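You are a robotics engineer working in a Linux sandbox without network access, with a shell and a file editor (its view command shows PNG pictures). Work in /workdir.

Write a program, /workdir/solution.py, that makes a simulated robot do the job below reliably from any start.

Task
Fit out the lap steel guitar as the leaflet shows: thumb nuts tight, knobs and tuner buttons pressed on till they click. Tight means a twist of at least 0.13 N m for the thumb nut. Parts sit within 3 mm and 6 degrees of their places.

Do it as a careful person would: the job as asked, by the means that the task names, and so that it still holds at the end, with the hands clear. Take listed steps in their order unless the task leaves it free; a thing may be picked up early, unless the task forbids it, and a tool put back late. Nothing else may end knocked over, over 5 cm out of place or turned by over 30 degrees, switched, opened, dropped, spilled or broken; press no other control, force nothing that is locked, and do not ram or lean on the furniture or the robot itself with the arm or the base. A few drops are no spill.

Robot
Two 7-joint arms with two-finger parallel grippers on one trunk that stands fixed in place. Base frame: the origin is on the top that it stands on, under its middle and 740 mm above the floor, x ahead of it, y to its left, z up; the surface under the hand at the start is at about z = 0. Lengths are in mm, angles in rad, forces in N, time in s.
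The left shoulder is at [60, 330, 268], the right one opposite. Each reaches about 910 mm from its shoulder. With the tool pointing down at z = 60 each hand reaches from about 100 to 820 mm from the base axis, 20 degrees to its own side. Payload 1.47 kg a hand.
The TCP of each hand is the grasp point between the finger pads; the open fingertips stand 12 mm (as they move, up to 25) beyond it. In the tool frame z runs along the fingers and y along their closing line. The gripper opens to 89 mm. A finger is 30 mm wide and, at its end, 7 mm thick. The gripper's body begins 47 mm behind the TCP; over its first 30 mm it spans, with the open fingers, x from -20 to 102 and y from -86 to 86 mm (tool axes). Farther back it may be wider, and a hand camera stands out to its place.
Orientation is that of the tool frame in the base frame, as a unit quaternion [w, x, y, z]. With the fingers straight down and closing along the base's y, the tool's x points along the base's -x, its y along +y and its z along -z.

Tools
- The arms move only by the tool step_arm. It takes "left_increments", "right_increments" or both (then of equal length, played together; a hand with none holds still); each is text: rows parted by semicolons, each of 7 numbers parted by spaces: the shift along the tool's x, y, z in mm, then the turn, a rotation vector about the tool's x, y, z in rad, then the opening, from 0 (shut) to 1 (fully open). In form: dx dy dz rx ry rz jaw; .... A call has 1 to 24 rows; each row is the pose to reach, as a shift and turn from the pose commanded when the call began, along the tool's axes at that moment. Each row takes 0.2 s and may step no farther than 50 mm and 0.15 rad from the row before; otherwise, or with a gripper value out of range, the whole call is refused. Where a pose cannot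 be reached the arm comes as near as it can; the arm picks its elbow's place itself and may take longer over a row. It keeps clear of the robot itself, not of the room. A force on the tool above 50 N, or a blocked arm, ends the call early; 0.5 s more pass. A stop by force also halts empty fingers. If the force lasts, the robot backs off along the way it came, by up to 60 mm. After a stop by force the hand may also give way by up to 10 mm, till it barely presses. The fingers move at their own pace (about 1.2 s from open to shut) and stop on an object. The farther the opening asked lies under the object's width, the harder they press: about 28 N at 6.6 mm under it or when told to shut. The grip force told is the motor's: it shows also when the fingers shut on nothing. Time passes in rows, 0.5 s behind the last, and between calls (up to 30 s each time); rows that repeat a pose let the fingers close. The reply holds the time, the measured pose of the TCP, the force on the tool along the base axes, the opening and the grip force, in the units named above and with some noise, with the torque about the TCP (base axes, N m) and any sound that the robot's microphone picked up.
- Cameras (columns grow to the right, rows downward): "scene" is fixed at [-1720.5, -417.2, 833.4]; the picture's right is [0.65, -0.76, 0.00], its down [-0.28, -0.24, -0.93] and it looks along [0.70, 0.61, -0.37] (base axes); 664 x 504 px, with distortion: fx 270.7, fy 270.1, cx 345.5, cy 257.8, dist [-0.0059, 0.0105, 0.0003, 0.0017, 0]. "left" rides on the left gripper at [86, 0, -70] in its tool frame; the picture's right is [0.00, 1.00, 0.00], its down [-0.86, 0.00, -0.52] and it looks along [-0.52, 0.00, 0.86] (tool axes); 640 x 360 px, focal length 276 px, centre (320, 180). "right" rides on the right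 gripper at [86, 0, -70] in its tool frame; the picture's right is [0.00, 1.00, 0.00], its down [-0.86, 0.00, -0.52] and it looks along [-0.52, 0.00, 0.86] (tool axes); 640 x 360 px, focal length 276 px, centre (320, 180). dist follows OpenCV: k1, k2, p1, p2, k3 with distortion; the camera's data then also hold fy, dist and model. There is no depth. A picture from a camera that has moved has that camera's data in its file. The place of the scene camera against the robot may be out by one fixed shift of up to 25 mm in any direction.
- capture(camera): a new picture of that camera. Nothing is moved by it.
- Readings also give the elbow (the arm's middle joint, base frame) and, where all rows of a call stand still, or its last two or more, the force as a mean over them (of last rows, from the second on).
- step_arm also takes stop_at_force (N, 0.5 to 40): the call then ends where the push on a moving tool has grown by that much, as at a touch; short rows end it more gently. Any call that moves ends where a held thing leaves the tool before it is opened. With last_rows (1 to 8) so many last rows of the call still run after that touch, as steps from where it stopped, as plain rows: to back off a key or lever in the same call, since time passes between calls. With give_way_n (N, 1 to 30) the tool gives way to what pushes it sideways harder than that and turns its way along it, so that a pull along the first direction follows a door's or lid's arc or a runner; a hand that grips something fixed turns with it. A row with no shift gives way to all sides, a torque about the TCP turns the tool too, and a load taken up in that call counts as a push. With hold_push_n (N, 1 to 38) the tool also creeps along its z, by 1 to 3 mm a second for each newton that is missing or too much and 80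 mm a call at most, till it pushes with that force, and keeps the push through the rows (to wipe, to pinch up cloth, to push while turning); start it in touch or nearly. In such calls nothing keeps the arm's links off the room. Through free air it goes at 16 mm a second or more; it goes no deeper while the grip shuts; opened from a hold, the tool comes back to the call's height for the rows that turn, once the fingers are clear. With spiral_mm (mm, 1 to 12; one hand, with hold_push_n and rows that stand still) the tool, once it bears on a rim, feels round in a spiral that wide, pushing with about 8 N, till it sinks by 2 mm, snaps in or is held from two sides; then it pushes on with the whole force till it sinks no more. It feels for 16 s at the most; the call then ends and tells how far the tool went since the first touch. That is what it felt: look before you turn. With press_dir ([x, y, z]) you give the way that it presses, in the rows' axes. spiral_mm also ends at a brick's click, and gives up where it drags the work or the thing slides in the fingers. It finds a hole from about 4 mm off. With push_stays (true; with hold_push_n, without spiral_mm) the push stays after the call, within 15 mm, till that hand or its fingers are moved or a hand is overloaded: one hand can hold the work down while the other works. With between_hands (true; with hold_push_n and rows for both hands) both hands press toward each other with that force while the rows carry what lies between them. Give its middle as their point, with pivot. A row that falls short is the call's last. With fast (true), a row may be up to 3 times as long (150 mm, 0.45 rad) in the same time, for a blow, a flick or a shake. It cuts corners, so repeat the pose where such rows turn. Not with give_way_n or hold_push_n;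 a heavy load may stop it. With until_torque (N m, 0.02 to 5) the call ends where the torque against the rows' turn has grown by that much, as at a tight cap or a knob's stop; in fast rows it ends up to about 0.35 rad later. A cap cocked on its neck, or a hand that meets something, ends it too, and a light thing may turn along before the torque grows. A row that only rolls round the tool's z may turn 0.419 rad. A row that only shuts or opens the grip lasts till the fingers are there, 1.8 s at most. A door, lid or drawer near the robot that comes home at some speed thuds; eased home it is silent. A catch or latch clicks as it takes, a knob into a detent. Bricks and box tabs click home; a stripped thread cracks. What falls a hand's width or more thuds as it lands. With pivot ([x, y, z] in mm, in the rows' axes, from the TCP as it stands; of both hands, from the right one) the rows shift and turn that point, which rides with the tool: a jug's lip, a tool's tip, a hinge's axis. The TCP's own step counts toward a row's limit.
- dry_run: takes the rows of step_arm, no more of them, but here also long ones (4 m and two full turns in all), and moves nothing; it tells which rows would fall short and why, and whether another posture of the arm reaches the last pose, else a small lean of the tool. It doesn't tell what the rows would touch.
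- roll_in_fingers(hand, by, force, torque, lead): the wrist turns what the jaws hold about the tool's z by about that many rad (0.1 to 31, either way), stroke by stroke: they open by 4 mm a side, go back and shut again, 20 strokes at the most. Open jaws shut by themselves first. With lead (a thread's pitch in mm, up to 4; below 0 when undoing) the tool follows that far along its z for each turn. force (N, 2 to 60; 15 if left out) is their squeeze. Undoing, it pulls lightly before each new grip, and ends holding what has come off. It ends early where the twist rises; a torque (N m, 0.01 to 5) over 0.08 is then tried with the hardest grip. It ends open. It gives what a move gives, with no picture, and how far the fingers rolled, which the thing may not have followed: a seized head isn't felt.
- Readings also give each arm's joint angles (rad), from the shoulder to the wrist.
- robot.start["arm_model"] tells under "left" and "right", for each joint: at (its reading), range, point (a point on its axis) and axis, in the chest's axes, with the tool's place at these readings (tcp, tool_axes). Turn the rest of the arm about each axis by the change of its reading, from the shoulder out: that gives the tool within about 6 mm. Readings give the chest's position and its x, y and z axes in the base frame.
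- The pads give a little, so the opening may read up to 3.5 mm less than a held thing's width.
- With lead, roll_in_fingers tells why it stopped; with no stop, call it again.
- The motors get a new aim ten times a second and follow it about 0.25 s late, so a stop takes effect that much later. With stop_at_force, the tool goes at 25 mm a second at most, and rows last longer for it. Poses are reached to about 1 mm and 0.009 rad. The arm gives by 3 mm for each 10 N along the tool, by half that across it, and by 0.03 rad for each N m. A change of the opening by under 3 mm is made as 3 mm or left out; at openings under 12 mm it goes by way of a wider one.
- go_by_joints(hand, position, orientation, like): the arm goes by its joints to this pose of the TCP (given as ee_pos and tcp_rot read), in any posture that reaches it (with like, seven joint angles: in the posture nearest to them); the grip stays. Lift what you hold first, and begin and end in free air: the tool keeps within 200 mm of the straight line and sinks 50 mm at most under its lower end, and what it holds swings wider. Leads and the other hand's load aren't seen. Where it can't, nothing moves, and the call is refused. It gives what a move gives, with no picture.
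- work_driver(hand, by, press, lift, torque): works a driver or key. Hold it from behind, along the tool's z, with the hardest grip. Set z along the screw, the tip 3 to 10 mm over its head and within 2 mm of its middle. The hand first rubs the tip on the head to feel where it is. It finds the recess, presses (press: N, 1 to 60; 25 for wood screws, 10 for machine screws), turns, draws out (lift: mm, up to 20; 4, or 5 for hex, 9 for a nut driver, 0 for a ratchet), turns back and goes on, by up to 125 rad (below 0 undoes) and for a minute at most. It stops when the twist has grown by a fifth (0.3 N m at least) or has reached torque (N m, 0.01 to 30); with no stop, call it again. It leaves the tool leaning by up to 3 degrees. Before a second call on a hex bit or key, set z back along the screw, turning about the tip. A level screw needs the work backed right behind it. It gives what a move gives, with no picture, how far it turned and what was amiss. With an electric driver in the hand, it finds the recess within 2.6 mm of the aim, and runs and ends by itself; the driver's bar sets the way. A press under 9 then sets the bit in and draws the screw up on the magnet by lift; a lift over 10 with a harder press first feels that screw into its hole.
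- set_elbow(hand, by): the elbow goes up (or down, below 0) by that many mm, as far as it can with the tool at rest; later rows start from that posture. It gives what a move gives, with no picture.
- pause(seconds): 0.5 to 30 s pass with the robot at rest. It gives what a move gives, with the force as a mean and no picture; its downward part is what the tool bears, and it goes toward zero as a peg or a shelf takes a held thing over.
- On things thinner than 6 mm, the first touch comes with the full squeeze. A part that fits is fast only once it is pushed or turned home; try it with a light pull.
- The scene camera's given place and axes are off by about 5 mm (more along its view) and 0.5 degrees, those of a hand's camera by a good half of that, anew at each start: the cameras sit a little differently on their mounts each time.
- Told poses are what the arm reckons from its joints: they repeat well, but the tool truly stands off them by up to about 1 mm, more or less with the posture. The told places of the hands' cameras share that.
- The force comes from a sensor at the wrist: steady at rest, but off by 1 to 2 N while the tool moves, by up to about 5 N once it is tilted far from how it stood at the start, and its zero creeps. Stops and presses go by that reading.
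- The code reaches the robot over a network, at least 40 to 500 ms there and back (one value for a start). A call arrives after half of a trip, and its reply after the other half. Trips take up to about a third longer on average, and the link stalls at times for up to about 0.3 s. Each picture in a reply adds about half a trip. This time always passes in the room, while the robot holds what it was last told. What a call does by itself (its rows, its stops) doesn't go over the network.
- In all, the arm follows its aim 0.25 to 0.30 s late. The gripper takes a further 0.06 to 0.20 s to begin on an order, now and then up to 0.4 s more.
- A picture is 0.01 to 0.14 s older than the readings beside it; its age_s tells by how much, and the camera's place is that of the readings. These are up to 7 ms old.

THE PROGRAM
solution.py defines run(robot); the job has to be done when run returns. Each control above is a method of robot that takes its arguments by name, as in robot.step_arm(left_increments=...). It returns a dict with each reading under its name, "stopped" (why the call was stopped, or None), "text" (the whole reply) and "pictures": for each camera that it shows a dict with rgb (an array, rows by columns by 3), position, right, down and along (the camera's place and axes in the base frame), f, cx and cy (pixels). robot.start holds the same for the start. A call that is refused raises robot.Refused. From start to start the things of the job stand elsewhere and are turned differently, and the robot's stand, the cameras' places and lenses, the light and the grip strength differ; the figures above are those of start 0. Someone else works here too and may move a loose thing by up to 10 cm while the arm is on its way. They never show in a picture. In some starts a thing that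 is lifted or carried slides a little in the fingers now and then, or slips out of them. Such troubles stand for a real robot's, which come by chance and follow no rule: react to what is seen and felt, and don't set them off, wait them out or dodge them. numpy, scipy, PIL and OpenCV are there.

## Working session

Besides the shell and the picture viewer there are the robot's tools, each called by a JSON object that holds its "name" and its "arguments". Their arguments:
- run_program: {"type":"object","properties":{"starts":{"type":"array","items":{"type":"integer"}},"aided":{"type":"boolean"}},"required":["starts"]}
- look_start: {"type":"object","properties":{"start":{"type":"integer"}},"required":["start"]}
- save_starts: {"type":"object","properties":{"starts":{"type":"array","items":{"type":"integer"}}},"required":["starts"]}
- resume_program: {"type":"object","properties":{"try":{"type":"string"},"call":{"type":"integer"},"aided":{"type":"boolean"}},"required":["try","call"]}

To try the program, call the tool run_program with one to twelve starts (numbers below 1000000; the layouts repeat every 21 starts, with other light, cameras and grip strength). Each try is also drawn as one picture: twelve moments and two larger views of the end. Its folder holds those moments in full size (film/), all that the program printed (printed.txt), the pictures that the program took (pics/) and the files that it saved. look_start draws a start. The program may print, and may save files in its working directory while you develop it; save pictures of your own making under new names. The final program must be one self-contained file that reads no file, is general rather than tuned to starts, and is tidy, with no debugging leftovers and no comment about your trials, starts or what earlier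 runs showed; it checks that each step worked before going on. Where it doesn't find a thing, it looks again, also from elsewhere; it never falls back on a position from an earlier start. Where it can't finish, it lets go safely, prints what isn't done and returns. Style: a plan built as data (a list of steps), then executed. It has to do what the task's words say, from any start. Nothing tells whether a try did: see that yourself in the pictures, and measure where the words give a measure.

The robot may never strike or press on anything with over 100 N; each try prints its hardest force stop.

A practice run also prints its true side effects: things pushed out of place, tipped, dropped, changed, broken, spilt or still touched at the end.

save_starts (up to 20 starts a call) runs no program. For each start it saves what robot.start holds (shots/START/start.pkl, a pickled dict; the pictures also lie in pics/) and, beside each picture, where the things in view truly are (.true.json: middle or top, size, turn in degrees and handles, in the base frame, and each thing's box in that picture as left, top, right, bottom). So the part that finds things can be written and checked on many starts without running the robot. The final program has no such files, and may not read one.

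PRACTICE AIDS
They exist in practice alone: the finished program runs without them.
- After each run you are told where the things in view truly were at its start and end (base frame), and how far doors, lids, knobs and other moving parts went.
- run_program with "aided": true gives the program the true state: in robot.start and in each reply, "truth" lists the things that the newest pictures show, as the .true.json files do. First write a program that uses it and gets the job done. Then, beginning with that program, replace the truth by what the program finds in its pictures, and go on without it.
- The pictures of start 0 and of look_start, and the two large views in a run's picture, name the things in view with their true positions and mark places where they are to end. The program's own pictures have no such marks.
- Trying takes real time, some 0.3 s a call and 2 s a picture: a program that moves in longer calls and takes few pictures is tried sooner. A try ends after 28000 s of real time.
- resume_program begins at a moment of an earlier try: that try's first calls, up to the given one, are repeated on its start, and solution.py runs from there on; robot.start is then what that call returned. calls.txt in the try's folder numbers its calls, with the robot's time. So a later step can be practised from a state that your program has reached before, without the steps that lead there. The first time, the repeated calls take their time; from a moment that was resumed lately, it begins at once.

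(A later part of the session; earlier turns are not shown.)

```bash
cd /workdir && cat src/e_planner.py
```

```text
# ---------------------------------------------------------------------------------------------------- planning

NO_WAY = math.inf
RELAY_COST = 40  # of each time that a fallen part has to be set down and taken anew
LEAST_ROOM = 1.2
OFF_MIDDLE = 45  # a part that is held farther from its middle swings in the fingers
DEAD_END = 1000  # the cost of a spot from which a part cannot be brought any nearer to its seat
LEANS = (-55, 36)  # any farther, and the palm or the camera meets the table


@dataclass(eq=False)
class Part:
    shape: Shape
    pose: np.ndarray
    lost: bool = False  # if so, the pose is where it was last
    inspected: bool = False  # whether it was seen from close by, and from several sides

    @property
    def solids(self):
        return placed(self.pose, self.shape.solids)

    @property
    def upright(self):
        return tilt_of(self.pose) < 0.8


@dataclass(eq=False)
class Grip:
    arm: Arm
    part: Part
    hold: np.ndarray  # the tool's pose in the part's frame
    width: float
    slant: float  # how far from straight up the hand backs away; a leaning hand has to come in from its side
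    cost: float
    relays: int = 0  # how often the part must be set down and taken anew before it can go to its seat
    leaves: np.ndarray = None  # for a fallen part, its pose over a spot of the table when this grip lets it go
    opening: float = 0.0
    room: float = LEAST_ROOM  # what the hand has to leave between itself and other things

    def __post_init__(self):
        self.origin = self.part.pose

    @property
    def tool(self):
        return self.part.pose @ self.hold

    @property
    def way(self):
        return pose(yaw=yaw_of(self.tool), pitch=self.slant)[:3, 2]

    @property
    def start(self):
        """The pose from which the hand sets in."""
        lowest = apply(self.tool, finger_skin(round(self.opening)))[:, 2].min()
        return shifted(self.tool, self.way * max(CLEAR_HEIGHT - lowest, 30) / self.way[2])

    def lowest(self, T):
        """The height of the lowest point of part and fingers, with the part at T."""
        return min(apply(T, self.part.shape.skin)[:, 2].min(),
                   apply(T @ self.hold, finger_skin(round(self.width)))[:, 2].min() - 0.7)

    def above(self, T):
        """The tool's pose that keeps the held part clear above the pose T."""
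        return shifted(T, UP * max(CLEAR_HEIGHT - self.lowest(T), 15)) @ self.hold


def alike(shape, T):
    """All the poses in which the shape is the same as at T."""
    return [T @ pose(yaw=yaw) for yaw in range(0, 360, shape.repeat or 15)]


def upright_grips(arm, part):
    shape = part.shape
    length, width, height = shape.size
    if shape.round:
        sides = [(turn, width, 0, 0) for turn in range(0, 360, 15)]
        sides += [(turn, width, along, 2 * along) for turn in range(0, 360, 30) for along in (4, 8)]
    else:
        sides = [(turn, width, share * length, abs(share) * length / 5)
                 for turn in (0, 180) for share in (0, 0.1, -0.1, 0.2, -0.2, 0.3, -0.3)
                 if abs(share) * length < OFF_MIDDLE]
        sides += [(turn, length, 0, 4) for turn in (90, 270) if length < FULL_OPENING - 4]
    for turn, span, along, cost in sides:
        for lean in (0, 15, 25, 35) if shape.round else (0, 10, -10, 20, -20, 30):
            corner = FINGER_HALF_WIDTH * math.sin(math.radians(abs(lean)))
            if shape.round:
                rise = along * math.tan(math.radians(lean))
                free_height = max(shape.grip_height, corner + 1 + rise)  # how much of its side the pads leave bare
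                if free_height > 0.7 * height:
                    continue
                tips = pose(yaw=turn) @ pose(along, 0, free_height - rise)
            else:
                tips = pose(along, 0, shape.grip_height + corner, turn) @ pose(x=-6 * np.sign(lean))
            hold = tips @ tool_pose(0, 0, 0, 0, lean) @ pose(z=-fingertip(span))
            yield Grip(arm, part, hold, span, 1.4 * lean, cost + abs(lean) * (0.1 if shape.round else 0.2 + 2 / height),
                       relays=int(shape.round and lean + along > 0))


def fallen_grips(arm, part):
    """Grips on a part that lies tilted, on its side or upside down.

    A hand that takes it leaning one way, and sets it down leaning the other, turns it by up to a quarter.
    """
    shape = part.shape
    first = yaw_of(part.pose, 2 if shape.round else 0)
    for heading in first + np.arange(0, 360, 30 if shape.round and abs(part.pose[2, 2]) > 0.9 else 90):
        T = inverse(pose(*apply(part.pose, shape.middle)[:2], 0, heading)) @ part.pose
        points = apply(T, shape.skin)
        length, width, _ = np.ptp(points, axis=0)
        pitch = math.degrees(math.atan2(T[0, 2], T[2, 2]))
        for lean in (0, 25, -25, 35, -52) if width < FULL_OPENING - 4 else ():
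            wanted = -pitch if abs(pitch) < 100 else -90 * np.sign(lean) * (length < 45)
            turn = np.clip(lean + wanted, *LEANS) - lean
            turn = turn if abs(T[1, 2]) < 0.7 and abs(turn - wanted) < 10 else 0
            low_corner = min(length / 2 - 3, 22 - length / 2) if abs(turn) > 60 else 5
            aside = min(length / 4, OFF_MIDDLE) if length > 45 else 8 * (turn == 0)
            for along, depth in product({0, aside, -aside}, (0, 0.35)):
                section = points[np.abs(points[:, 0] - along) < 16]
                (_, left, bottom), (_, right, top) = section.min(0), section.max(0)
                tips = tool_pose(along + np.sign(lean) * low_corner, (left + right) / 2,
                                 max(bottom, 0) + max(1, depth * (top - bottom)), 0, lean)
                hold = inverse(T) @ tips @ pose(-np.sign(lean) * FINGER_HALF_WIDTH, 0, -fingertip(right - left))
                leaves = pose(pitch=turn) @ T
                relays = 1 + round(tilt_of(leaves) / 90)
                cost = abs(lean) / 10 + 12 * abs(along) / length + 8 * depth + tilt_of(leaves) / 15
                slant = 0 if abs(turn) > 20 else 1.4 * np.clip(lean, -25, 25)
                grip = Grip(arm, part, hold, right - left, slant, cost + RELAY_COST * relays, relays)
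                grip.leaves = shifted(leaves, -np.r_[apply(leaves, shape.middle)[:2], grip.lowest(leaves)])
                yield grip


def possible_grips(arms, part):
    return [grip for arm in arms for grip in (upright_grips if part.upright else fallen_grips)(arm, part)]


def posture_cost(arm, tool):
    joints = arm.chain.posture(tool)
    if joints is None:
        return NO_WAY
    points = arm.chain.forward(joints)[1]
    forearm = np.linspace(points[3], points[5], 8)
    if clearance(ROBOT[np.abs(ROBOT[:, 10] - points[0, 1]) > 100], forearm[2:], 60) < 55:
        return NO_WAY
    hand = apply(tool, [[0, 0, 0], [0, 0, -170], [0, 0, -260]])
    from_other_arm = (np.linalg.norm(hand[:, :2] - points[0, :2] * [1, -1], axis=1) - [150, 193, 193]).min()
    if from_other_arm < 0:
        return NO_WAY
    reach = np.linalg.norm(points[5] - points[0])
    return (6 * abs(joints[2]) + 0.5 * abs(joints[6]) + 4 * max(0, abs(joints[6]) - 2.5) + max(0, reach - 450) / 40
            + max(0, 40 - from_other_arm) / 5)


def room_cost(tool, start, opening, obstacles, least=LEAST_ROOM):
    """How tight it gets for the hand on the straight way from `start` to `tool`. The robot keeps wide of itself."""
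    fingers, palm = apply(tool, finger_skin(round(opening))), apply(tool, PALM_SKIN)
    beside = obstacles[tops(obstacles) > fingers[:, 2].min() - 0.3]
    room, from_robot = 8.0, 30.0
    for back in np.outer((0, 0.1, 0.25, 0.5, 1), start[:3, 3] - tool[:3, 3]):
        from_robot = min(from_robot, clearance(ROBOT, fingers + back), clearance(ROBOT, palm + back, 45) - 15)
        room = min(room, from_robot + 10, clearance(beside, fingers + back, 8),
                   clearance(joined(obstacles, TABLE), palm + back, 13) - 5)
        if room < least:
            return NO_WAY
    return 0.15 * (8 - room) ** 2 + 0.1 * (30 - from_robot) ** 2


def pick_cost(grip, obstacles):
    """The cost of taking the part with this grip. Sets the grip's opening to the best one."""
    grip.opening = min(grip.width + 16, FULL_OPENING)
    cost = posture_cost(grip.arm, grip.tool)
    if cost == NO_WAY:
        return cost
    start = grip.start
    cost += 0.5 * posture_cost(grip.arm, start)
    cost += 5 * hidden(obstacles, top_layer(grip.part.shape, grip.part.pose), (start @ CAMERA)[:3, 3]).mean()
    options = [(room_cost(grip.tool, start, opening, obstacles, grip.room) + extra, opening)
               for opening, extra in ((grip.opening, 0), (min(grip.width + 9, FULL_OPENING), 2))]
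    extra, grip.opening = min(options)
    return cost + extra


def placing(grip, poses, obstacles):
    """The cost of the best of the poses for the part to be set down in, and that pose."""
    options = sorted((posture_cost(grip.arm, T @ grip.hold), i) for i, T in enumerate(poses))
    best = NO_WAY, None
    for cost, i in options:
        if cost >= best[0]:
            break
        start = grip.above(poses[i])
        cost += room_cost(poses[i] @ grip.hold, start, min(grip.width + 8, FULL_OPENING), obstacles)
        if cost < best[0] and grip.arm.chain.posture(start) is not None:
            best = cost, poses[i]
    return best


def best_grip(grips, seat, obstacles, detour):
    """The cost of the cheapest grip on a part, that grip, and the pose in which it takes the part to its seat.

    The pose is None if the part has to be set down and taken anew first, which costs `detour` more.
    """
    best, seatings = (NO_WAY, None, None), {}
    for grip in sorted(grips, key=lambda g: g.cost):
        if grip.cost >= best[0]:
            break
        shape, onward, goal = grip.part.shape, NO_WAY, None
        if not grip.relays:
            kind = grip.arm if shape.round else grip
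            if kind not in seatings:
                seatings[kind] = (*placing(grip, alike(shape, seat), obstacles), grip.hold)
            onward, goal, hold = seatings[kind]
            goal = goal if goal is None else goal @ hold @ inverse(grip.hold)
        if onward > detour:
            onward, goal = detour, None
        if grip.cost + onward < best[0]:
            cost = grip.cost + onward + pick_cost(grip, obstacles)
            best = (cost, grip, goal) if cost < best[0] else best
    return best


def onward_cost(grip, T, arms, seat, obstacles):
    """The cost of going on toward the seat after this grip has let the part go at T."""
    shape = grip.part.shape
    if tilt_of(T) < 45:
        grips = possible_grips(arms, Part(shape, pose(*T[:3, 3] * [1, 1, grip.leaves is None], yaw_of(T))))
        return best_grip([g for g in grips if not g.slant and not g.relays], seat, obstacles, NO_WAY)[0]
    part = Part(shape, shifted(T, -apply(T, shape.skin)[:, 2].min() * UP))
    grips = [g for g in possible_grips(arms, part) if g.relays < grip.relays]
    return best_grip(grips, seat, obstacles, 0)[0] - RELAY_COST * (grip.relays - 1) - 5


def free_spot(grip, arms, seat, obstacles, area, rests):
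    """The cost of the best pose, on the table or on a rest, for this grip to leave the part in, and that pose."""
    shape, plain = grip.part.shape, grip.leaves is None
    leaves = pose() if plain else grip.leaves
    spots = [pose(x, y, 0, yaw) for x in np.arange(area[0], area[2], 25) for y in np.arange(area[1], area[3], 25)
             for yaw in ([0] if shape.round and plain else range(0, 360, 45))]
    spine = apply(leaves, np.linspace(-0.5, 0.5, 5)[:, None] * [shape.size[0] - shape.size[1], 0, 0] + shape.middle)

    def dislike(spot):
        room = distances(obstacles, apply(spot, spine * [1, 1, 0] + [0, 0, 5])).min() - shape.size[1] / 2
        cramped = sum(max(240 - math.dist(spot[:2, 3], arm.chain.shoulder[:2]), 0) for arm in arms)
        way = math.dist(spot[:2, 3], grip.part.pose[:2, 3]) + math.dist(spot[:2, 3], seat[:2, 3])
        return NO_WAY if room < 10 else way + 40 * max(40 - room, 0) + 10 * cramped

    ranked = sorted(((dislike(spot), spot) for spot in spots), key=lambda option: option[0])[:400]
    on_rests = [rest @ pose(yaw=yaw - yaw_of(leaves)) for rest in rests for yaw in (0, 180)]
    best, tried = (NO_WAY, None), 0
    for spot in on_rests + [spot for rank, spot in ranked if rank < NO_WAY]:
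        if best[0] < 5 + tried / 2 or tried > 80:
            break
        cost, goal = placing(grip, alike(shape, spot) if shape.round and plain else [spot @ leaves], obstacles)
        if cost < best[0]:
            cost += min(onward_cost(grip, goal, arms, seat, obstacles), DEAD_END)
            best, tried = (cost, goal) if cost < best[0] else best, tried + 1
    return best


def way_out(part, arms, seat, obstacles):
    """How to drag a part that no hand can grip into the open: an arm, its pose on top of the part, and the shift."""
    points, middle = apply(part.pose, part.shape.skin), apply(part.pose, part.shape.middle)
    tall = obstacles[tops(obstacles) > middle[2]]

    def dislike(way):
        """A dragged part lags behind the fingers, so half of the way should do to make room for a grip."""
        there, halfway = points[::3] + 35 * way, Part(part.shape, shifted(part.pose, 18 * way))
        beside = np.minimum(distances(tall, there * [1, 1, 0] + middle[2] * UP).min(0), 30).mean()
        tightest = min(clearance(tall, points + far * way) for far in (6, 20, 35))
        grip_cost = best_grip(possible_grips(arms, halfway), seat, obstacles, 0)[0]
        return min(grip_cost, 250) / 10 - beside - tightest - clearance(ROBOT, there, 120) / 4

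    for way in sorted((pose(yaw=yaw)[:3, 0] for yaw in range(0, 360, 30)), key=dislike)[:4]:
        best = NO_WAY, None, None
        for ahead, arm, heading, lean in product((0, 6, 12), arms, range(0, 360, 30), (0, 15, 30)):
            x, y, z = points[np.argmin(np.linalg.norm(points - middle - ahead * way - 40 * UP, axis=1))]
            T = tool_pose(x, y, z + 0.26 * lean, heading, lean) @ pose(z=-fingertip(0))
            cost = ahead / 3 + lean / 3 + posture_cost(arm, T)
            if cost < best[0]:
                cost += sum(room_cost(T, shifted(T, by), 0, obstacles) for by in (60 * UP, 35 * way))
                cost += posture_cost(arm, shifted(T, 35 * way))
                best = (cost, arm, T) if cost < best[0] else best
        if best[0] < NO_WAY:
            return best[1], best[2], 35 * way
    raise Trouble(f"there is no room to get at the {part.shape.name}")


def winding_way(chain, first, last, free):
    """Postures from first to last, found by growing ways out from both at random till two of them can be joined."""
    rng, ways = np.random.default_rng(0), ([[first]], [[last]])
    ends_ahead = [chain.forward(joints)[0][0, 3] for joints in (first, last)]
    for turn in range(900):
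        ours, theirs = ways[turn % 2], ways[1 - turn % 2]
        way = ours[rng.integers(len(ours))]
        T = chain.forward(way[-1])[0]
        T = nudged(T, rng.normal([0, 0, 15, 0, 0, 0], [45, 45, 25, 0.12, 0.12, 0.45]), T[:3, 3])
        joints = chain.posture(T) if tilt_of(T) > 120 and T[0, 3] > min(ends_ahead) - 50 else None
        if joints is not None and free(way[-1], joints):
            ours.append([*way, joints])
            other = min(theirs, key=lambda other: np.linalg.norm(other[-1] - joints))
            if free(joints, other[-1]):
                return [*ours[-1], *other[::-1]][::-1 if turn % 2 else 1]
    raise Trouble("there is no clear way for the hand")


def route(arm, goal, obstacles):
    """Stops, as (pose, joint angles), that bring the hand and its load to the goal without touching anything."""
    chain, last = arm.chain, arm.chain.posture(goal)
    if last is None:
        raise Trouble("a pose is out of reach")
    fingers, palm = arm.outline(), PALM_SKIN[::2]
    wanted = [(obstacles, np.vstack([fingers, palm]), 7), (ROBOT, fingers, 27), (ROBOT, palm, 40)]
    limits = [(solids, points, min(margin, *[clearance(solids, apply(T, points), 50) - 2 for T in (arm.pose, goal)]))
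              for solids, points, margin in wanted]

    def free(a, b):
        return all(clearance(solids, apply(T, points), least + 1) > least
                   for T in chain.sweep(a, b)[:0:-1] for solids, points, least in limits)

    front = chain.posture(arm.mirrored(320, 220, 220, 0, 0))
    off, onto = (chain.posture(shifted(T, 45 * UP)) for T in (arm.pose, goal))
    for detour in [[], [onto], [off], [off, onto], [off, front, onto]]:
        postures = [arm.joints, *[joints for joints in detour if joints is not None], last]
        if all(map(free, postures, postures[1:])):
            break
    else:
        postures = winding_way(chain, arm.joints, last, free)
        for i in range(len(postures) - 2, 0, -1):
            if free(postures[i - 1], postures[i + 1]):
                del postures[i]
    stops = [joints for a, b in zip(postures, postures[1:]) for joints in chain.legs(a, b)]
    return [(chain.forward(joints)[0], joints) for joints in stops[:-1]] + [(goal, last)]


def viewpoints(arm, point, distance, obstacles):
    """Up to three poses of the hand, at a distance from a point, in which its camera sees that from different sides."""
    options = []
    for heading, lean in product(range(0, 360, 30), (15, 0, -15)):
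        T = tool_pose(*point, heading, lean) @ pose(x=-15, z=-distance)
        cost = (15 - lean) / 10 + 20 * hidden(obstacles, np.array([point]), (T @ CAMERA)[:3, 3])[0]
        options.append((cost + posture_cost(arm, T) + room_cost(T, T, 0, obstacles), T))
    chosen = []
    for cost, T in sorted(options, key=lambda option: option[0]):
        if cost < NO_WAY and all(offset(T @ CAMERA, other @ CAMERA)[0] > 0.45 * (distance + 70) for other in chosen):
            chosen.append(T)
    return chosen[:3]
```

```bash
cd /workdir && sed -n 1,360p src/f_job.py
```

```text
# -------------------------------------------------------------------------------------------------------- plan


@dataclass(eq=False)
class Step:
    shape: Shape
    seat: np.ndarray  # the part's final pose on the body
    entry: float  # how far above its seat the part first meets what it goes onto
    rest: float = 0.0  # how far above its seat it stays until it is fastened
    fasten: str = None
    needs: Shape = None

    def __str__(self):
        return f"the {self.shape.name} at ({self.seat[0, 3]:.0f}, {self.seat[1, 3]:.0f}) on the body"


PLAN = [
    Step(FRETBOARD, pose(0, 32.5, 40, 90), entry=6),
    Step(NUT_BAR, pose(0, 245, 32), entry=8),
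    Step(PICKUP, pose(0, -273, 26), entry=14),
    Step(PLATE, pose(64, -247, 40, 90), entry=16),
    Step(SURROUND, pose(0, -273, 40), entry=15, needs=PICKUP),
    Step(BRIDGE, pose(0, -337, 40), entry=20),
    *[Step(THUMB_NUT, pose(x, y, 52), entry=8, rest=6.5, fasten="screw", needs=BRIDGE) for x, y in STUDS],
    *[Step(KNOB, pose(x, y, 45), entry=11, rest=0.6, fasten="press", needs=PLATE) for x, y in POTS],
    *[Step(BUTTON, pose(x, y, 49), entry=11, rest=1.2, fasten="press") for x, y in TUNERS],
]

# Viewpoints are (x, y, z, heading, lean) of the left hand; the right hand takes their mirror images.
PARKING = (260, 540, 260, 40, 0)
VIEWPOINTS = [[(290, y, 230, 0, -10) for y in (450, 300, 150, 0)],
              [(350, 520, 210, 30, 0), (340, 370, 200, -25, -10), (330, 220, 200, 25, -5), (300, 70, 200, -25, 0)],
              [(380, 480, 300, 0, -20), (400, 260, 300, 0, -15), (390, 40, 300, -20, -20)]]
SEARCH_ORDER = [FRETBOARD, SURROUND, PICKUP, BRIDGE, PLATE, NUT_BAR, KNOB, THUMB_NUT, BUTTON]
TABLE_AREA, RELAY_AREA = (-40, -640, 620, 660), (100, -400, 340, 400)
LEVELS = (0, 12, 18, 40, 46)  # the tops on which a part may stand: table, rests, what lies on them, body, fretboard
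ATTEMPTS, PASSES = 6, 3
TIME_LIMIT = 4500.0  # s
TIGHT_TORQUE, THREAD_PITCH = 0.2, 1.0  # N m, mm
HARDEST_PRESS = 40.0
SEATED = 2.6  # a part that seems to stay higher than this above its seat has caught on something


# ------------------------------------------------------------------------------------------------------- bench


def around(T, reach):
    return (*(T[:2, 3] - reach), *(T[:2, 3] + reach))


def locate_twice(shape, guess, view, others, narrow, wide, axes=np.eye(3)):
    """The sighting close to the guess, unless one farther off fits clearly better."""
    close = locate(shape, guess, [view], others, narrow, axes)
    far = locate(shape, locate(shape, guess, [view], others, wide, axes).pose, [view], others, narrow, axes)
    return far if far.fit > close.fit + 0.07 and far.share > 0.6 * close.share else close


class Bench:
    """What is known about the things on the table. It is kept up to date from the pictures."""

    def __init__(self):
        self.body, self.backdrop, self.scenery = None, joined(), joined()
        self.loose, self.fitted, self.rests = [], {}, {}

    def parts(self, without=None):
        return [part for part in [*self.loose, *self.fitted.values()] if part is not without and not part.lost]

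    def things(self, without=None):
        """The solids of all that stands on the table or on the body."""
        body = [] if self.body in (None, without) else [self.body]
        return joined(ROBOT, self.scenery, *[part.solids for part in body + self.parts(without)])

    def obstacles(self, without=None):
        return joined(self.things(without), self.backdrop)

    def at_hand(self, shape):
        return [part for part in self.loose if part.shape is shape and not part.lost]

    def missing(self, shape):
        return sum(step.shape is shape and step not in self.fitted for step in PLAN) - len(self.at_hand(shape))

    def sort_in(self, part):
        """Counts a loose part as fitted if it sits on a free seat."""
        for step in PLAN:
            if step.shape is part.shape and step not in self.fitted and part.upright:
                for seat in alike(part.shape, self.body.pose @ step.seat):
                    x, y, z = (inverse(seat) @ part.pose)[:3, 3]
                    in_line = part.shape.round or offset(seat, part.pose)[1] * part.shape.size[0] < 200
                    if in_line and math.hypot(x, y) < 2 and -2 < z < step.rest + 2:
                        self.loose.remove(part)
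                        self.fitted[step] = part
                        return

    def find_body(self, views, others):
        guesses = patches(BODY, pose(), views, [view.uncovered(others) for view in views], (100, -700, 760, 700), 2)
        sightings = [locate(BODY, guess, views, others, [8, 8, 0.02, 0.01, 0.01, 1.2]) for guess in guesses]
        sightings = [locate(BODY, s.pose, views, others, [2, 2, 0.02, 0.01, 0.01, 0.3]) for s in sightings]
        return max(sightings, key=lambda s: s.fit * min(s.share, 1), default=Sighting(pose()))

    def take_body(self, T):
        self.body = Part(BODY, T)
        self.backdrop = placed(T if T[0, 0] > 0 else T @ pose(yaw=180), BACKDROP)

    def find_bystanders(self, views):
        for shape in BYSTANDERS:
            for sighting in find(shape, views, self.things(), (100, -760, 620, 760), [0]):
                self.scenery = joined(self.scenery, placed(sighting.pose, shape.solids))

    def find_parts(self, views):
        """Finds the parts that stand as they were laid out: upright, on the table or on their rests."""
        for shape in filter(self.missing, SEARCH_ORDER):
            levels = [0] if shape.stand is None else [12, 0]
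            for sighting in find(shape, views, self.obstacles(), TABLE_AREA, levels, self.missing(shape)):
                self.loose.append(Part(shape, sighting.pose))
                if sighting.pose[2, 3] > 6:
                    self.rests[shape] = [sighting.pose]
                    self.scenery = joined(self.scenery, placed(shifted(sighting.pose, -12 * UP), shape.stand))

    def can_lie(self, shape, T):
        """Whether a part could lie so: on something, and not in anything."""
        points = apply(T, shape.skin)
        exposed = points[distances(placed(self.body.pose, HOLLOWS), points).min(0) > 2]
        in_parts = distances(joined(*[part.solids for part in self.parts()]), apply(T, shape.core)) < -0.7
        return (distances(joined(TABLE, ROBOT, placed(self.body.pose, BULK)), exposed).min(initial=0) > -3
                and in_parts.any(0).mean() < 0.25 and clearance(joined(TABLE, self.things()), points - 4 * UP) < 0)

    def candidates(self, shape, views, area, hints=()):
        """Sightings at different places, the best first, of what may be an unknown part of the shape lying anyhow."""
        kept = []
        for sighting in find_fallen(shape, views, self.obstacles(), area, hints):
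            taken = joined(*[placed(other.pose, shape.solids) for other in kept])
            if (sighting.score > 0.35 and self.can_lie(shape, sighting.pose)
                    and clearance(taken, apply(sighting.pose, shape.core)) > -1):
                kept.append(sighting)
        return kept

    def follow_neighbours(self, part, views):
        """Corrects the poses of the loose parts around a part. Any of them may have been moved into the hand's way."""
        for other in self.parts(part):
            if other in self.loose and math.dist(other.pose[:2, 3], part.pose[:2, 3]) < 190:
                shape, others = other.shape, self.things(other)
                found = [locate(shape, other.pose, views, others, lying_spread(shape, 1))]
                if found[0].score < 0.55 and other.upright:
                    found += find(shape, views, others, around(other.pose, 110), [0])
                if found[-1].score > 0.55:
                    other.pose = found[-1].pose

    def follow_loose(self, part, view):
        """Corrects the pose of a loose part from a near view. The part is lost if it is gone."""
        shape, others = part.shape, self.things(part)
        in_view = len(view.visible(moved(part.pose, shape.edges), others)) > 0.45 * shape.edges_in_view
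        spread = np.add(lying_spread(shape, 1), 0 if part.upright else [0, 0, 0.6, 0.5, 0.5, 0])
        unmoved = locate(shape, part.pose, [view], others, spread)
        poses = [unmoved.pose] * bool(unmoved.score > 0.35 or unmoved.fit > 0.45)
        if part.upright:
            levels = [part.pose[2, 3]] + [0] * bool(part.pose[2, 3] > 1)
            found = find(shape, [view], others, around(part.pose, 130), levels, 2, [part.pose])
            poses = [frame(part.pose[:3, :3], T[:3, 3]) if shape.round else T
                     for sighting in found for T in alike(shape, sighting.pose)] or poses
        nearest = min(poses, key=lambda T: sum(offset(T, part.pose)), default=None)
        if nearest is not None and (in_view or offset(nearest, part.pose)[0] < 15):
            part.pose = nearest
        else:
            part.lost = in_view

    def follow_held(self, grip, view):
        """Corrects how a part sits in the fingers, and tells whether it was seen there. What slides, slides down."""
        part, tool = grip.part, view.tool
        guess, narrow = tool @ inverse(grip.hold), [0.7, 0.3, 0.4, 0.2, 0.7, 0.3]
        if max(offset(guess, locate(part.shape, guess, [view], joined(), narrow, tool[:3, :3]).pose)) > 1.1:
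            narrow = [0.7, 0.3, 3, 0.2, 1.5, 0.3]
        sighting = locate_twice(part.shape, guess, view, joined(), narrow, [5, 0.3, 5, 0.2, 7, 0.3], tool[:3, :3])
        part.pose = sighting.pose if sighting.fit > 0.35 else guess
        grip.hold = inverse(part.pose) @ tool
        return sighting.fit > 0.35

    def follow_body(self, view):
        """Corrects the pose of the body, and with it those of the parts on it."""
        others = self.things(self.body)
        on_body = [moved(inverse(self.body.pose) @ part.pose, part.shape.edges) for part in self.fitted.values()]
        guitar = replace(BODY, edges=[BODY.edges, *on_body], solids=[BODY.solids])
        sighting = locate_twice(guitar, self.body.pose, view, others, [1.2, 1.2, 0.3, 0.03, 0.03, 0.15],
                                [7, 7, 0.3, 0.03, 0.03, 1])
        if sighting.fit < 0.4:
            sighting = self.find_body([view], others)
        if sighting.fit < 0.4:
            raise Trouble("the body is not to be seen")
        guess = self.body.pose if offset(sighting.pose, self.body.pose)[0] < 3 else sighting.pose
        others = joined(others, *[swollen(part.solids, 3) for part in self.fitted.values()])
        sighting = locate(BODY_MARKS, guess, [view], others, [0.8, 0.8, 0.3, 0.03, 0.03, 0.1])
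        level = pose(*sighting.pose[:3, 3], yaw_of(sighting.pose))
        for part in self.fitted.values():
            part.pose = level @ inverse(self.body.pose) @ part.pose
        self.body.pose = level

    def in_place(self, step, view):
        """Whether the view shows the step's part where it was put."""
        part = self.fitted[step]
        sighting = locate(part.shape, part.pose, [view], self.things(part), [1, 1, 1, 1, 1, 0.7])
        away = np.linalg.norm(apply(sighting.pose, part.shape.core) - apply(part.pose, part.shape.core), axis=1).max()
        return sighting.fit > 0.4 and sighting.share > 0.3 and away < 3 and offset(sighting.pose, part.pose)[1] < 5


# --------------------------------------------------------------------------------------------------------- job


class Job:
    """Carries out the steps of the plan. One arm works at a time while the other stays parked."""

    def __init__(self, robot):
        self.arms = [Arm(robot, side) for side in ("left", "right")]
        self.bench = Bench()
        self.fastened, self.sought_in_vain = set(), set()
        self.last_grip, self.shunned, self.bumped = None, [], False

    # ---- getting about

    def check_time(self):
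        if max(arm.time for arm in self.arms) > TIME_LIMIT:
            raise Trouble("time is up")

    def travel(self, arm, goal):
        away, turn = offset(arm.pose, goal)
        if away < 100 and turn < 4:
            if not arm.move(goal):
                raise Trouble("a move was stopped")
            return
        hands = [placed(other.pose, PALM) for other in self.arms if other is not arm]
        for stop in route(arm, goal, joined(TABLE, self.bench.obstacles(arm.load and arm.load.part), *hands)):
            arm.go(*stop)

    def park(self, arm):
        if not arm.parked:
            self.travel(arm, arm.mirrored(*PARKING))
            arm.parked = True

    def bring(self, arm, goal):
        for other in self.arms:
            if other is not arm:
                self.park(other)
        arm.parked = False
        self.travel(arm, goal)

    def clear_out(self):
        """Parks both arms, in the order that works."""
        for arm in self.arms * 2:
            with suppress(Trouble):
                self.park(arm)

    # ---- looking

    def look_from(self, arm, poses):
        """Views from those of the poses that the hand gets to, each taken only when it is asked for."""
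        for T in poses:
            self.check_time()
            with suppress(Trouble):
                arm.set_jaw(0)
                self.bring(arm, T)
                yield arm.look()

    def look_about(self, round_number, arms):
        points = VIEWPOINTS[round_number % len(VIEWPOINTS)]
        return [view for arm in arms for view in self.look_from(arm, [arm.mirrored(*point) for point in points])]

    def look_at(self, shape, T, distance=115):
        """Views from several sides of the place where a part is, or where it would land."""
        x, y, z = apply(T, shape.middle)
        options = [(arm, viewpoints(arm, (x, y, np.clip(z, 10, 55)), distance + max(shape.size) / 5,
                                    self.bench.obstacles())) for arm in self.arms]
        return self.look_from(*min(options, key=lambda option: (-len(option[1]), option[0].parked)))

    def survey(self, round_number):
        """Finds the body and the parts, and with the body's help how each camera sits on its hand."""
        bench = self.bench = Bench()
        self.clear_out()
        views = self.look_about(round_number, self.arms)
        for arm in self.arms:
            arm.table_colour = table_colour([view for view in views if view.arm is arm])
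        sighting = bench.find_body(views, ROBOT)
        if sighting.fit < 0.2:
            raise Trouble("the body was not found")
        bench.take_body(sighting.pose)

        ends, near = sorted(apply(sighting.pose, [[15, -290, 125], [0, 325, 125]]).tolist(), key=lambda p: p[1]), []
        for arm, end in zip(self.arms[::-1], ends):
            near += self.look_from(arm, [tool_pose(*end, heading) for heading in (-70, 0, 70)])
        for doubt in (3.5, 1):
            bench.body.pose = calibrate(BODY, bench.body.pose, near + views, ROBOT, doubt)
        fits = [locate(BODY, bench.body.pose, [view], ROBOT, [0.5, 0.5, 0.3, 0.03, 0.03, 0.05]).fit for view in near]
        if sum(fit > 0.45 for fit in fits) < 5:
            raise Trouble("the views of the body do not agree")
        bench.find_bystanders(views)
        bench.find_parts(views)
        if any(map(bench.missing, SEARCH_ORDER)):
            bench.find_parts(views + self.look_about(round_number + 1, self.arms))

    def inspect(self, shape, T):
        """Looks closely for a part of the shape near the pose T. Tells whether it found one."""
        bench, views = self.bench, list(self.look_at(shape, T))
        for sighting in bench.candidates(shape, views, around(T, 50 + max(shape.size) / 2), [T])[:1] if views else []:
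            if sighting.score > SURE and sighting.evidence > 0.15:
                part, others = Part(shape, sighting.pose, inspected=True), bench.things()
                bench.loose.append(part)
                if shape is THUMB_NUT:
                    views += self.look_at(shape, part.pose, 60)
                    views[-1].arm.rise(UP)
                    sighting.pose = right_way_round(part.pose, views, others, T)
                part.pose = levelled(shape, sighting, views, others, LEVELS)
                bench.sort_in(part)
                bench.follow_neighbours(part, views)
                return True
        return False

    def seek(self, shape, views, area):
        """Follows up the best signs of a part of the shape in the views. Tells whether it found one."""
        return bool(views) and any(self.inspect(shape, s.pose) for s in self.bench.candidates(shape, views, area)[:3])

    def search(self, step):
        """Looks for lost parts near where they were and, if the step has no part then, all over the table."""
        bench, shape = self.bench, step.shape
        for part in [part for part in bench.loose if part.lost and part.shape is shape]:
            bench.loose.remove(part)
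            if not self.inspect(shape, part.pose):
                self.seek(shape, list(self.look_at(shape, part.pose, 190)), around(part.pose, 250))
        for round_number, arm in product(range(len(VIEWPOINTS)), sorted(self.arms, key=lambda arm: arm.parked)):
            if not (step in bench.fitted or bench.at_hand(shape) or shape in self.sought_in_vain):
                self.seek(shape, self.look_about(round_number, [arm]), TABLE_AREA)
        if not (step in bench.fitted or bench.at_hand(shape)):
            self.sought_in_vain.add(shape)
            raise Trouble(f"no {shape.name} was found")

    # ---- taking

    def best_grip_on(self, part, step):
        grips = []
        for grip in possible_grips(self.arms, part):
            failures = sum(1 / (1 + (max(offset(T, grip.tool)) / 12) ** 2)
                           for arm, T in self.shunned if arm is grip.arm)
            grip.cost += 2.5 * grip.arm.parked + 50 * failures
            grip.room += 2.5 * self.bumped
            if failures < 1.8:
                grips.append(grip)
        cost, grip, goal = best_grip(grips, self.bench.body.pose @ step.seat, self.bench.obstacles(part),
                                     12 if step.shape.round else 25)
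        in_the_way = part.pose[2, 3] > 30
        return cost - 200 * in_the_way, grip, goal

    def spot_for(self, grip, step):
        bench = self.bench
        return free_spot(grip, self.arms, bench.body.pose @ step.seat, bench.obstacles(grip.part), RELAY_AREA,
                         bench.rests.get(step.shape, []))

    def choose(self, step):
        """The best grip on a part for the step, if any, and the part's pose on the body: None if it needs a regrip."""
        for _ in range(6):
            _, grip, goal = min((self.best_grip_on(part, step) for part in self.bench.at_hand(step.shape)),
                                key=lambda option: option[0])
            if goal is not None:
```

```bash
cd /workdir && sed -n 360,700p src/f_job.py
```

```text
            if goal is not None:
                return grip, inverse(self.bench.body.pose) @ goal
            if grip is None or grip.part.upright or self.spot_for(grip, step)[0] < DEAD_END:
                break
            self.shunned.append((grip.arm, grip.tool))
        return grip, None

    def drag_clear(self, part, step):
        """Presses on top of a part with shut fingers and draws it away from what is in the hand's way."""
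        arm, T, by = way_out(part, self.arms, self.bench.body.pose @ step.seat, self.bench.obstacles())
        arm.set_jaw(0)
        self.bring(arm, shifted(T, max(CLEAR_HEIGHT + fingertip(0) + 8 - T[2, 3], 15) * UP))
        if not arm.move(shifted(T, -5 * UP), 5, stop_at_force=3) and offset(arm.pose, T)[0] < 6:
            arm.shift(by, 3, stop_at_force=20, hold_push_n=6, press_dir=(-arm.pose[2, :3]).tolist())
            part.pose = shifted(part.pose, by)
        arm.rise(UP)

    def still_there(self, grip, view, leeway):
        """Tells whether the view shows the part within the leeway (mm and degrees) of where it was."""
        before = grip.part.pose
        self.bench.follow_loose(grip.part, view)
        if grip.part.lost:
            self.shunned.append((grip.arm, grip.tool))
        return not grip.part.lost and max(offset(before, grip.part.pose)) < leeway

    def get_ready(self, grip):
        """Brings the open hand to where it sets in. Tells whether the grip is still good; shuns one out of reach."""
        arm = grip.arm
        with suppress(Trouble):
            arm.set_jaw(grip.opening)
            self.bring(arm, grip.start)
            view = arm.look()
            if not self.still_there(grip, view, 4):
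                return False
            self.bench.follow_neighbours(grip.part, [view])
            if pick_cost(grip, self.bench.obstacles(grip.part)) == NO_WAY:
                return False
            arm.set_jaw(grip.opening)
            arm.move(grip.start)
            if arm.reaches(grip.tool):
                return True
        self.shunned.append((arm, grip.tool))
        return False

    def take(self, grip):
        """Picks a part up. Tells False, with the hand clear, if the part does not lie where it was thought to."""
        arm, self.last_grip = grip.arm, grip
        if not arm.move(grip.tool, 5, stop_at_force=5):
            if offset(arm.pose, grip.tool)[0] > 2.5:
                self.bumped = True
                raise Trouble("the fingers met something on the way down")
            arm.shift(0.7 * UP)
        if not self.still_there(grip, arm.look(), 2.5):
            arm.rise(grip.way)
            return False

        arm.set_jaw(0)
        if not -4 < arm.opening - grip.width < 1.5:
            arm.set_jaw(grip.opening)
            raise Trouble("the fingers did not close on the part")
        x, _, z = (inverse(grip.tool) @ arm.pose)[:3, 3]
        grip.hold = grip.hold @ pose(x, 0, z)
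        arm.load = grip
        arm.rise(grip.way)
        return True

    def fit(self, step):
        """Gets a part for the step into a hand that can bring it to its seat, and sets it in."""
        for _ in range(10):
            self.check_time()
            self.search(step)
            if step in self.bench.fitted:
                return
            grip, seat = self.choose(step)
            if grip is None:
                part = self.bench.at_hand(step.shape)[0]
                part.lost = True
                if part.inspected:
                    self.bumped = False
                    self.drag_clear(part, step)
            elif self.get_ready(grip) and self.take(grip):
                if seat is None:
                    self.set_aside(grip, step)
                elif self.set_in(step, grip, seat):
                    return
        raise Trouble(f"the {step.shape.name} could not be got into a good grip")

    # ---- setting down

    def lower(self, grip, T, entry, rest=0.0):
        """Lowers a held part toward the pose T till it bears on something. Tells how far above its rest it stays."""
        arm = grip.arm
        near = shifted(T, (entry + 3) * UP) @ grip.hold
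        arm.move(grip.above(T))
        if arm.move(near, 5, stop_at_force=4) and offset(arm.pose, near)[0] > 0.3:
            arm.move(near)
        for force in (3, 8, 13):
            arm.move(shifted(T, (rest - 6) * UP) @ grip.hold, 1.5, stop_at_force=force)
            gap = (arm.pose @ inverse(grip.hold))[2, 3] - T[2, 3] - rest
            if gap < 1.2 or (force > 3 and gap + rest > entry - 1):
                break
        return gap

    def let_go(self, grip):
        arm = grip.arm
        grip.part.pose, arm.load = arm.pose @ inverse(grip.hold), None
        arm.set_jaw(grip.width + 8)
        arm.rise(grip.way, CLEAR_HEIGHT + 8)

    def put_down(self, grip, T):
        """Leaves a held part at the pose T. One that is let go tilted has to be looked at anew."""
        part = grip.part
        self.bring(grip.arm, grip.above(T))
        if self.lower(grip, T, entry=3) > 4:
            raise Trouble("the part met something on its way down")
        self.let_go(grip)
        if grip.leaves is None:
            part.pose = pose(*part.pose[:2, 3], T[2, 3], yaw_of(part.pose))
        else:
            part.lost = True

    def set_aside(self, grip, step):
        """Puts a held part down on a free spot."""
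        shape, as_taken, view = grip.part.shape, grip.hold, grip.arm.look()
        self.bench.follow_held(grip, view)
        self.bench.follow_neighbours(grip.part, [view])
        if shape.round and offset(as_taken, grip.hold)[1] < 12:  # so small a tilt rights itself
            grip.hold = nudged(grip.hold, np.r_[0, 0, 0, rotation_rad(as_taken @ inverse(grip.hold))], shape.middle)
        _, spot = self.spot_for(grip, step)
        if spot is None:
            raise Trouble("there is no free spot on the table")
        self.put_down(grip, spot)

    def put_down_here(self, grip):
        grip.arm.shift(-grip.lowest(grip.arm.pose @ inverse(grip.hold)) * UP, 5, stop_at_force=4)
        self.let_go(grip)

    def line_up(self, grip, seat):
        """Brings a held part over its seat. A long part hides the body, and is held to one side for the look."""
        bench, arm = self.bench, grip.arm
        aside = [-75 * (grip.part.shape.size[0] > 200), 0, 0]
        for _ in range(4):
            outlook = shifted(grip.above(bench.body.pose @ seat), aside)
            self.bring(arm, outlook)
            view = arm.look()
            if not bench.follow_held(grip, view):
                raise Trouble("the part does not sit in the fingers as it should")
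            bench.follow_body(view)
            if max(offset(outlook, shifted(grip.above(bench.body.pose @ seat), aside))) < 5:
                return
        raise Trouble("the part and its seat do not keep still")

    def set_in(self, step, grip, seat):
        """Leaves a held part on its seat. Tells False for a nut that slides down its stud: it is upside down."""
        bench, arm = self.bench, grip.arm
        arm.clicked = False
        for attempt in range(4):
            self.line_up(grip, seat)
            T = bench.body.pose @ seat
            gap = self.lower(grip, T, step.entry, step.rest)
            if step.fasten == "screw" and gap < -4.5:
                arm.rise(UP)
                self.set_aside(grip, step)
                grip.part.pose = reversed_nut(grip.part.pose)
                return False
            if attempt and SEATED < gap < step.entry - step.rest + 3:
                arm.follow([arm.pose] * 2, hold_push_n=8, spiral_mm=3)
                gap = (arm.pose @ inverse(grip.hold))[2, 3] - T[2, 3] - step.rest
            if self.start_thread(grip) if step.fasten == "screw" else gap < SEATED:
                break
            arm.rise(UP)
        else:
            raise Trouble(f"the {step.shape.name} does not go onto its seat")
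        self.let_go(grip)
        bench.loose.remove(grip.part)
        bench.fitted[step], grip.part.pose = grip.part, shifted(T, step.rest * UP)
        self.fastened.discard(step)
        if step.fasten == "press" and arm.clicked:
            self.fastened.add(step)
        self.check(step, [arm.look()])
        return True

    def check(self, step, views=()):
        """Gives a view, one of these or a new one, that shows the step's part in its place. Else the part is lost."""
        bench, part = self.bench, self.bench.fitted[step]

        def all_views():
            yield from views
            yield from self.look_at(part.shape, part.pose)

        for view in all_views():
            with suppress(Trouble):
                bench.follow_body(view)
            if bench.in_place(step, view):
                return view
        part.lost = True
        bench.loose.append(bench.fitted.pop(step))
        raise Trouble(f"the {step.shape.name} is not in its place")

    # ---- fastening

    def start_thread(self, grip):
        """Turns a held nut a little way onto its stud. Tells whether it then withstands a light pull."""
        arm = grip.arm
        nut = arm.pose @ inverse(grip.hold)
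        arm.follow([nut @ pose(yaw=-turn) @ grip.hold for turn in range(8, 137, 8)], hold_push_n=3)
        return not arm.shift(5 * UP, 0.8, stop_at_force=3)

    def over(self, step, tips, opening):
        """Brings a hand over a fitted part. Gives it, and its pose with the fingertips `tips` mm above the seat."""
        part, seat, options = self.bench.fitted[step], self.bench.body.pose @ step.seat, []
        for arm in self.arms:
            cost, T = placing(next(upright_grips(arm, part)), alike(part.shape, seat), self.bench.obstacles(part))
            options.append((cost + 10 * arm.parked, arm, T))
        _, arm, T = min(options, key=lambda option: option[0])
        if T is None:
            raise Trouble(f"there is no room for the hand at the {part.shape.name}")
        x, y, z = seat[:3, 3]
        self.bring(arm, tool_pose(x, y, CLEAR_HEIGHT + 8 + fingertip(opening), yaw_of(T)))
        arm.set_jaw(opening)
        return arm, tool_pose(x, y, z + tips + fingertip(opening), yaw_of(T))

    def screw(self, step):
        """Turns a nut down its stud till the twist has risen to the torque. The hand follows it down."""
        width, _, thickness = step.shape.size
        height = self.bench.fitted[step].pose[2, 3] - step.seat[2, 3]
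        arm, T = self.over(step, max(height + thickness / 2, 9), width + 8)
        for _ in range(6):
            if not arm.move(frame(arm.pose[:3, :3], T[:3, 3]), 5, stop_at_force=5):
                raise Trouble("the fingers met something on the way to the nut")
            reply = arm.call("roll_in_fingers", hand=arm.side, by=31, force=15, torque=TIGHT_TORQUE,
                             lead=THREAD_PITCH / 2)
            arm.jaw = arm.opening
            if arm.opening < width / 2:
                arm.set_jaw(width + 8)
            elif reply["stopped"]:
                break
            T[2, 3] = max(T[2, 3] - 3, step.seat[2, 3] + 9 + fingertip(arm.opening))
        arm.rise(UP, CLEAR_HEIGHT + 8)
        if "twist" not in (reply["stopped"] or ""):
            raise Trouble("the nut did not come tight")
        return arm

    def press(self, step):
        """Presses on top of a part with shut fingers till it clicks, and takes off any sideways push meanwhile."""
        arm, T = self.over(step, step.shape.size[2], 0)
        unloaded, pushed, arm.clicked = arm.force, np.zeros(3), False
        if arm.move(shifted(T, -5 * UP), 2, stop_at_force=3) or arm.pose[2, 3] - T[2, 3] > step.rest + 3:
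            raise Trouble("the top of the part is not where it should be")
        for _ in range(12):
            force = arm.force - unloaded
            if arm.clicked or force[2] > HARDEST_PRESS:
                break
            push = np.r_[0.25 * force[:2], -min(7, HARDEST_PRESS + 3 - force[2]) / STIFFNESS]
            arm.shift(push)
            pushed += push
        arm.shift(5 * UP - pushed, 8)
        arm.rise(UP, CLEAR_HEIGHT + 8)
        if not arm.clicked:
            raise Trouble("no click was heard")
        return arm

    # ---- the steps

    def done(self, step):
        return step in self.bench.fitted and (not step.fasten or step in self.fastened)

    def carry_out(self, step):
        self.shunned, self.bumped = [], False
        for attempt in range(ATTEMPTS):
            try:
                self.check_time()
                if attempt and step in self.bench.fitted:
                    self.check(step)
                if step not in self.bench.fitted:
                    self.fit(step)
                if not self.done(step):
                    arm = getattr(self, step.fasten)(step)
                    self.fastened.add(step)
                    self.bench.fitted[step].pose = self.bench.body.pose @ step.seat
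                    self.check(step, [arm.look()])
                return
            except Trouble as trouble:
                print(f"Trouble with {step}: {trouble}.")
                self.recover(step)
                if step.shape in self.sought_in_vain:
                    return

    def recover(self, step):
        """Gets the hands up and empty. The grip that failed is shunned, and its part is looked at anew."""
        grip, self.last_grip = self.last_grip, None
        if grip:
            self.shunned.append((grip.arm, grip.origin @ grip.hold))
        for arm in self.arms:
            for unload in (lambda held: self.set_aside(held, step), lambda held: self.put_down(held, held.origin),
                           self.put_down_here):
                with suppress(Trouble):
                    arm.rise(-arm.pose[:3, 2])
                with suppress(Trouble):
                    if arm.load:
                        unload(arm.load)
        if grip and grip.part in self.bench.loose:
            grip.part.lost = True

    def review(self):
        """Looks over the guitar once more, since work on one part may have disturbed another."""
        views = []
        for step in list(self.bench.fitted):
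            if not any(self.bench.in_place(step, view) for view in views):
                with suppress(Trouble):
                    views.append(self.check(step))

    def work(self):
        """Runs through the plan, and again for what is left undone."""
        for round_number in range(len(VIEWPOINTS)):
            try:
                self.survey(round_number)
                break
            except Trouble as trouble:
                print(f"Trouble with the survey: {trouble}.")
        else:
            return
        for _ in range(PASSES):
            self.sought_in_vain.clear()
            for step in PLAN:
                if not self.done(step) and all(self.done(other) for other in PLAN if other.shape is step.needs):
                    self.carry_out(step)
            self.review()
            if all(map(self.done, PLAN)):
                return


def run(robot):
    job = Job(robot)
    job.work()
    job.clear_out()
    print("\n".join(f"Not done: {step}." for step in PLAN if not job.done(step)) or "The guitar is fitted out.")
```

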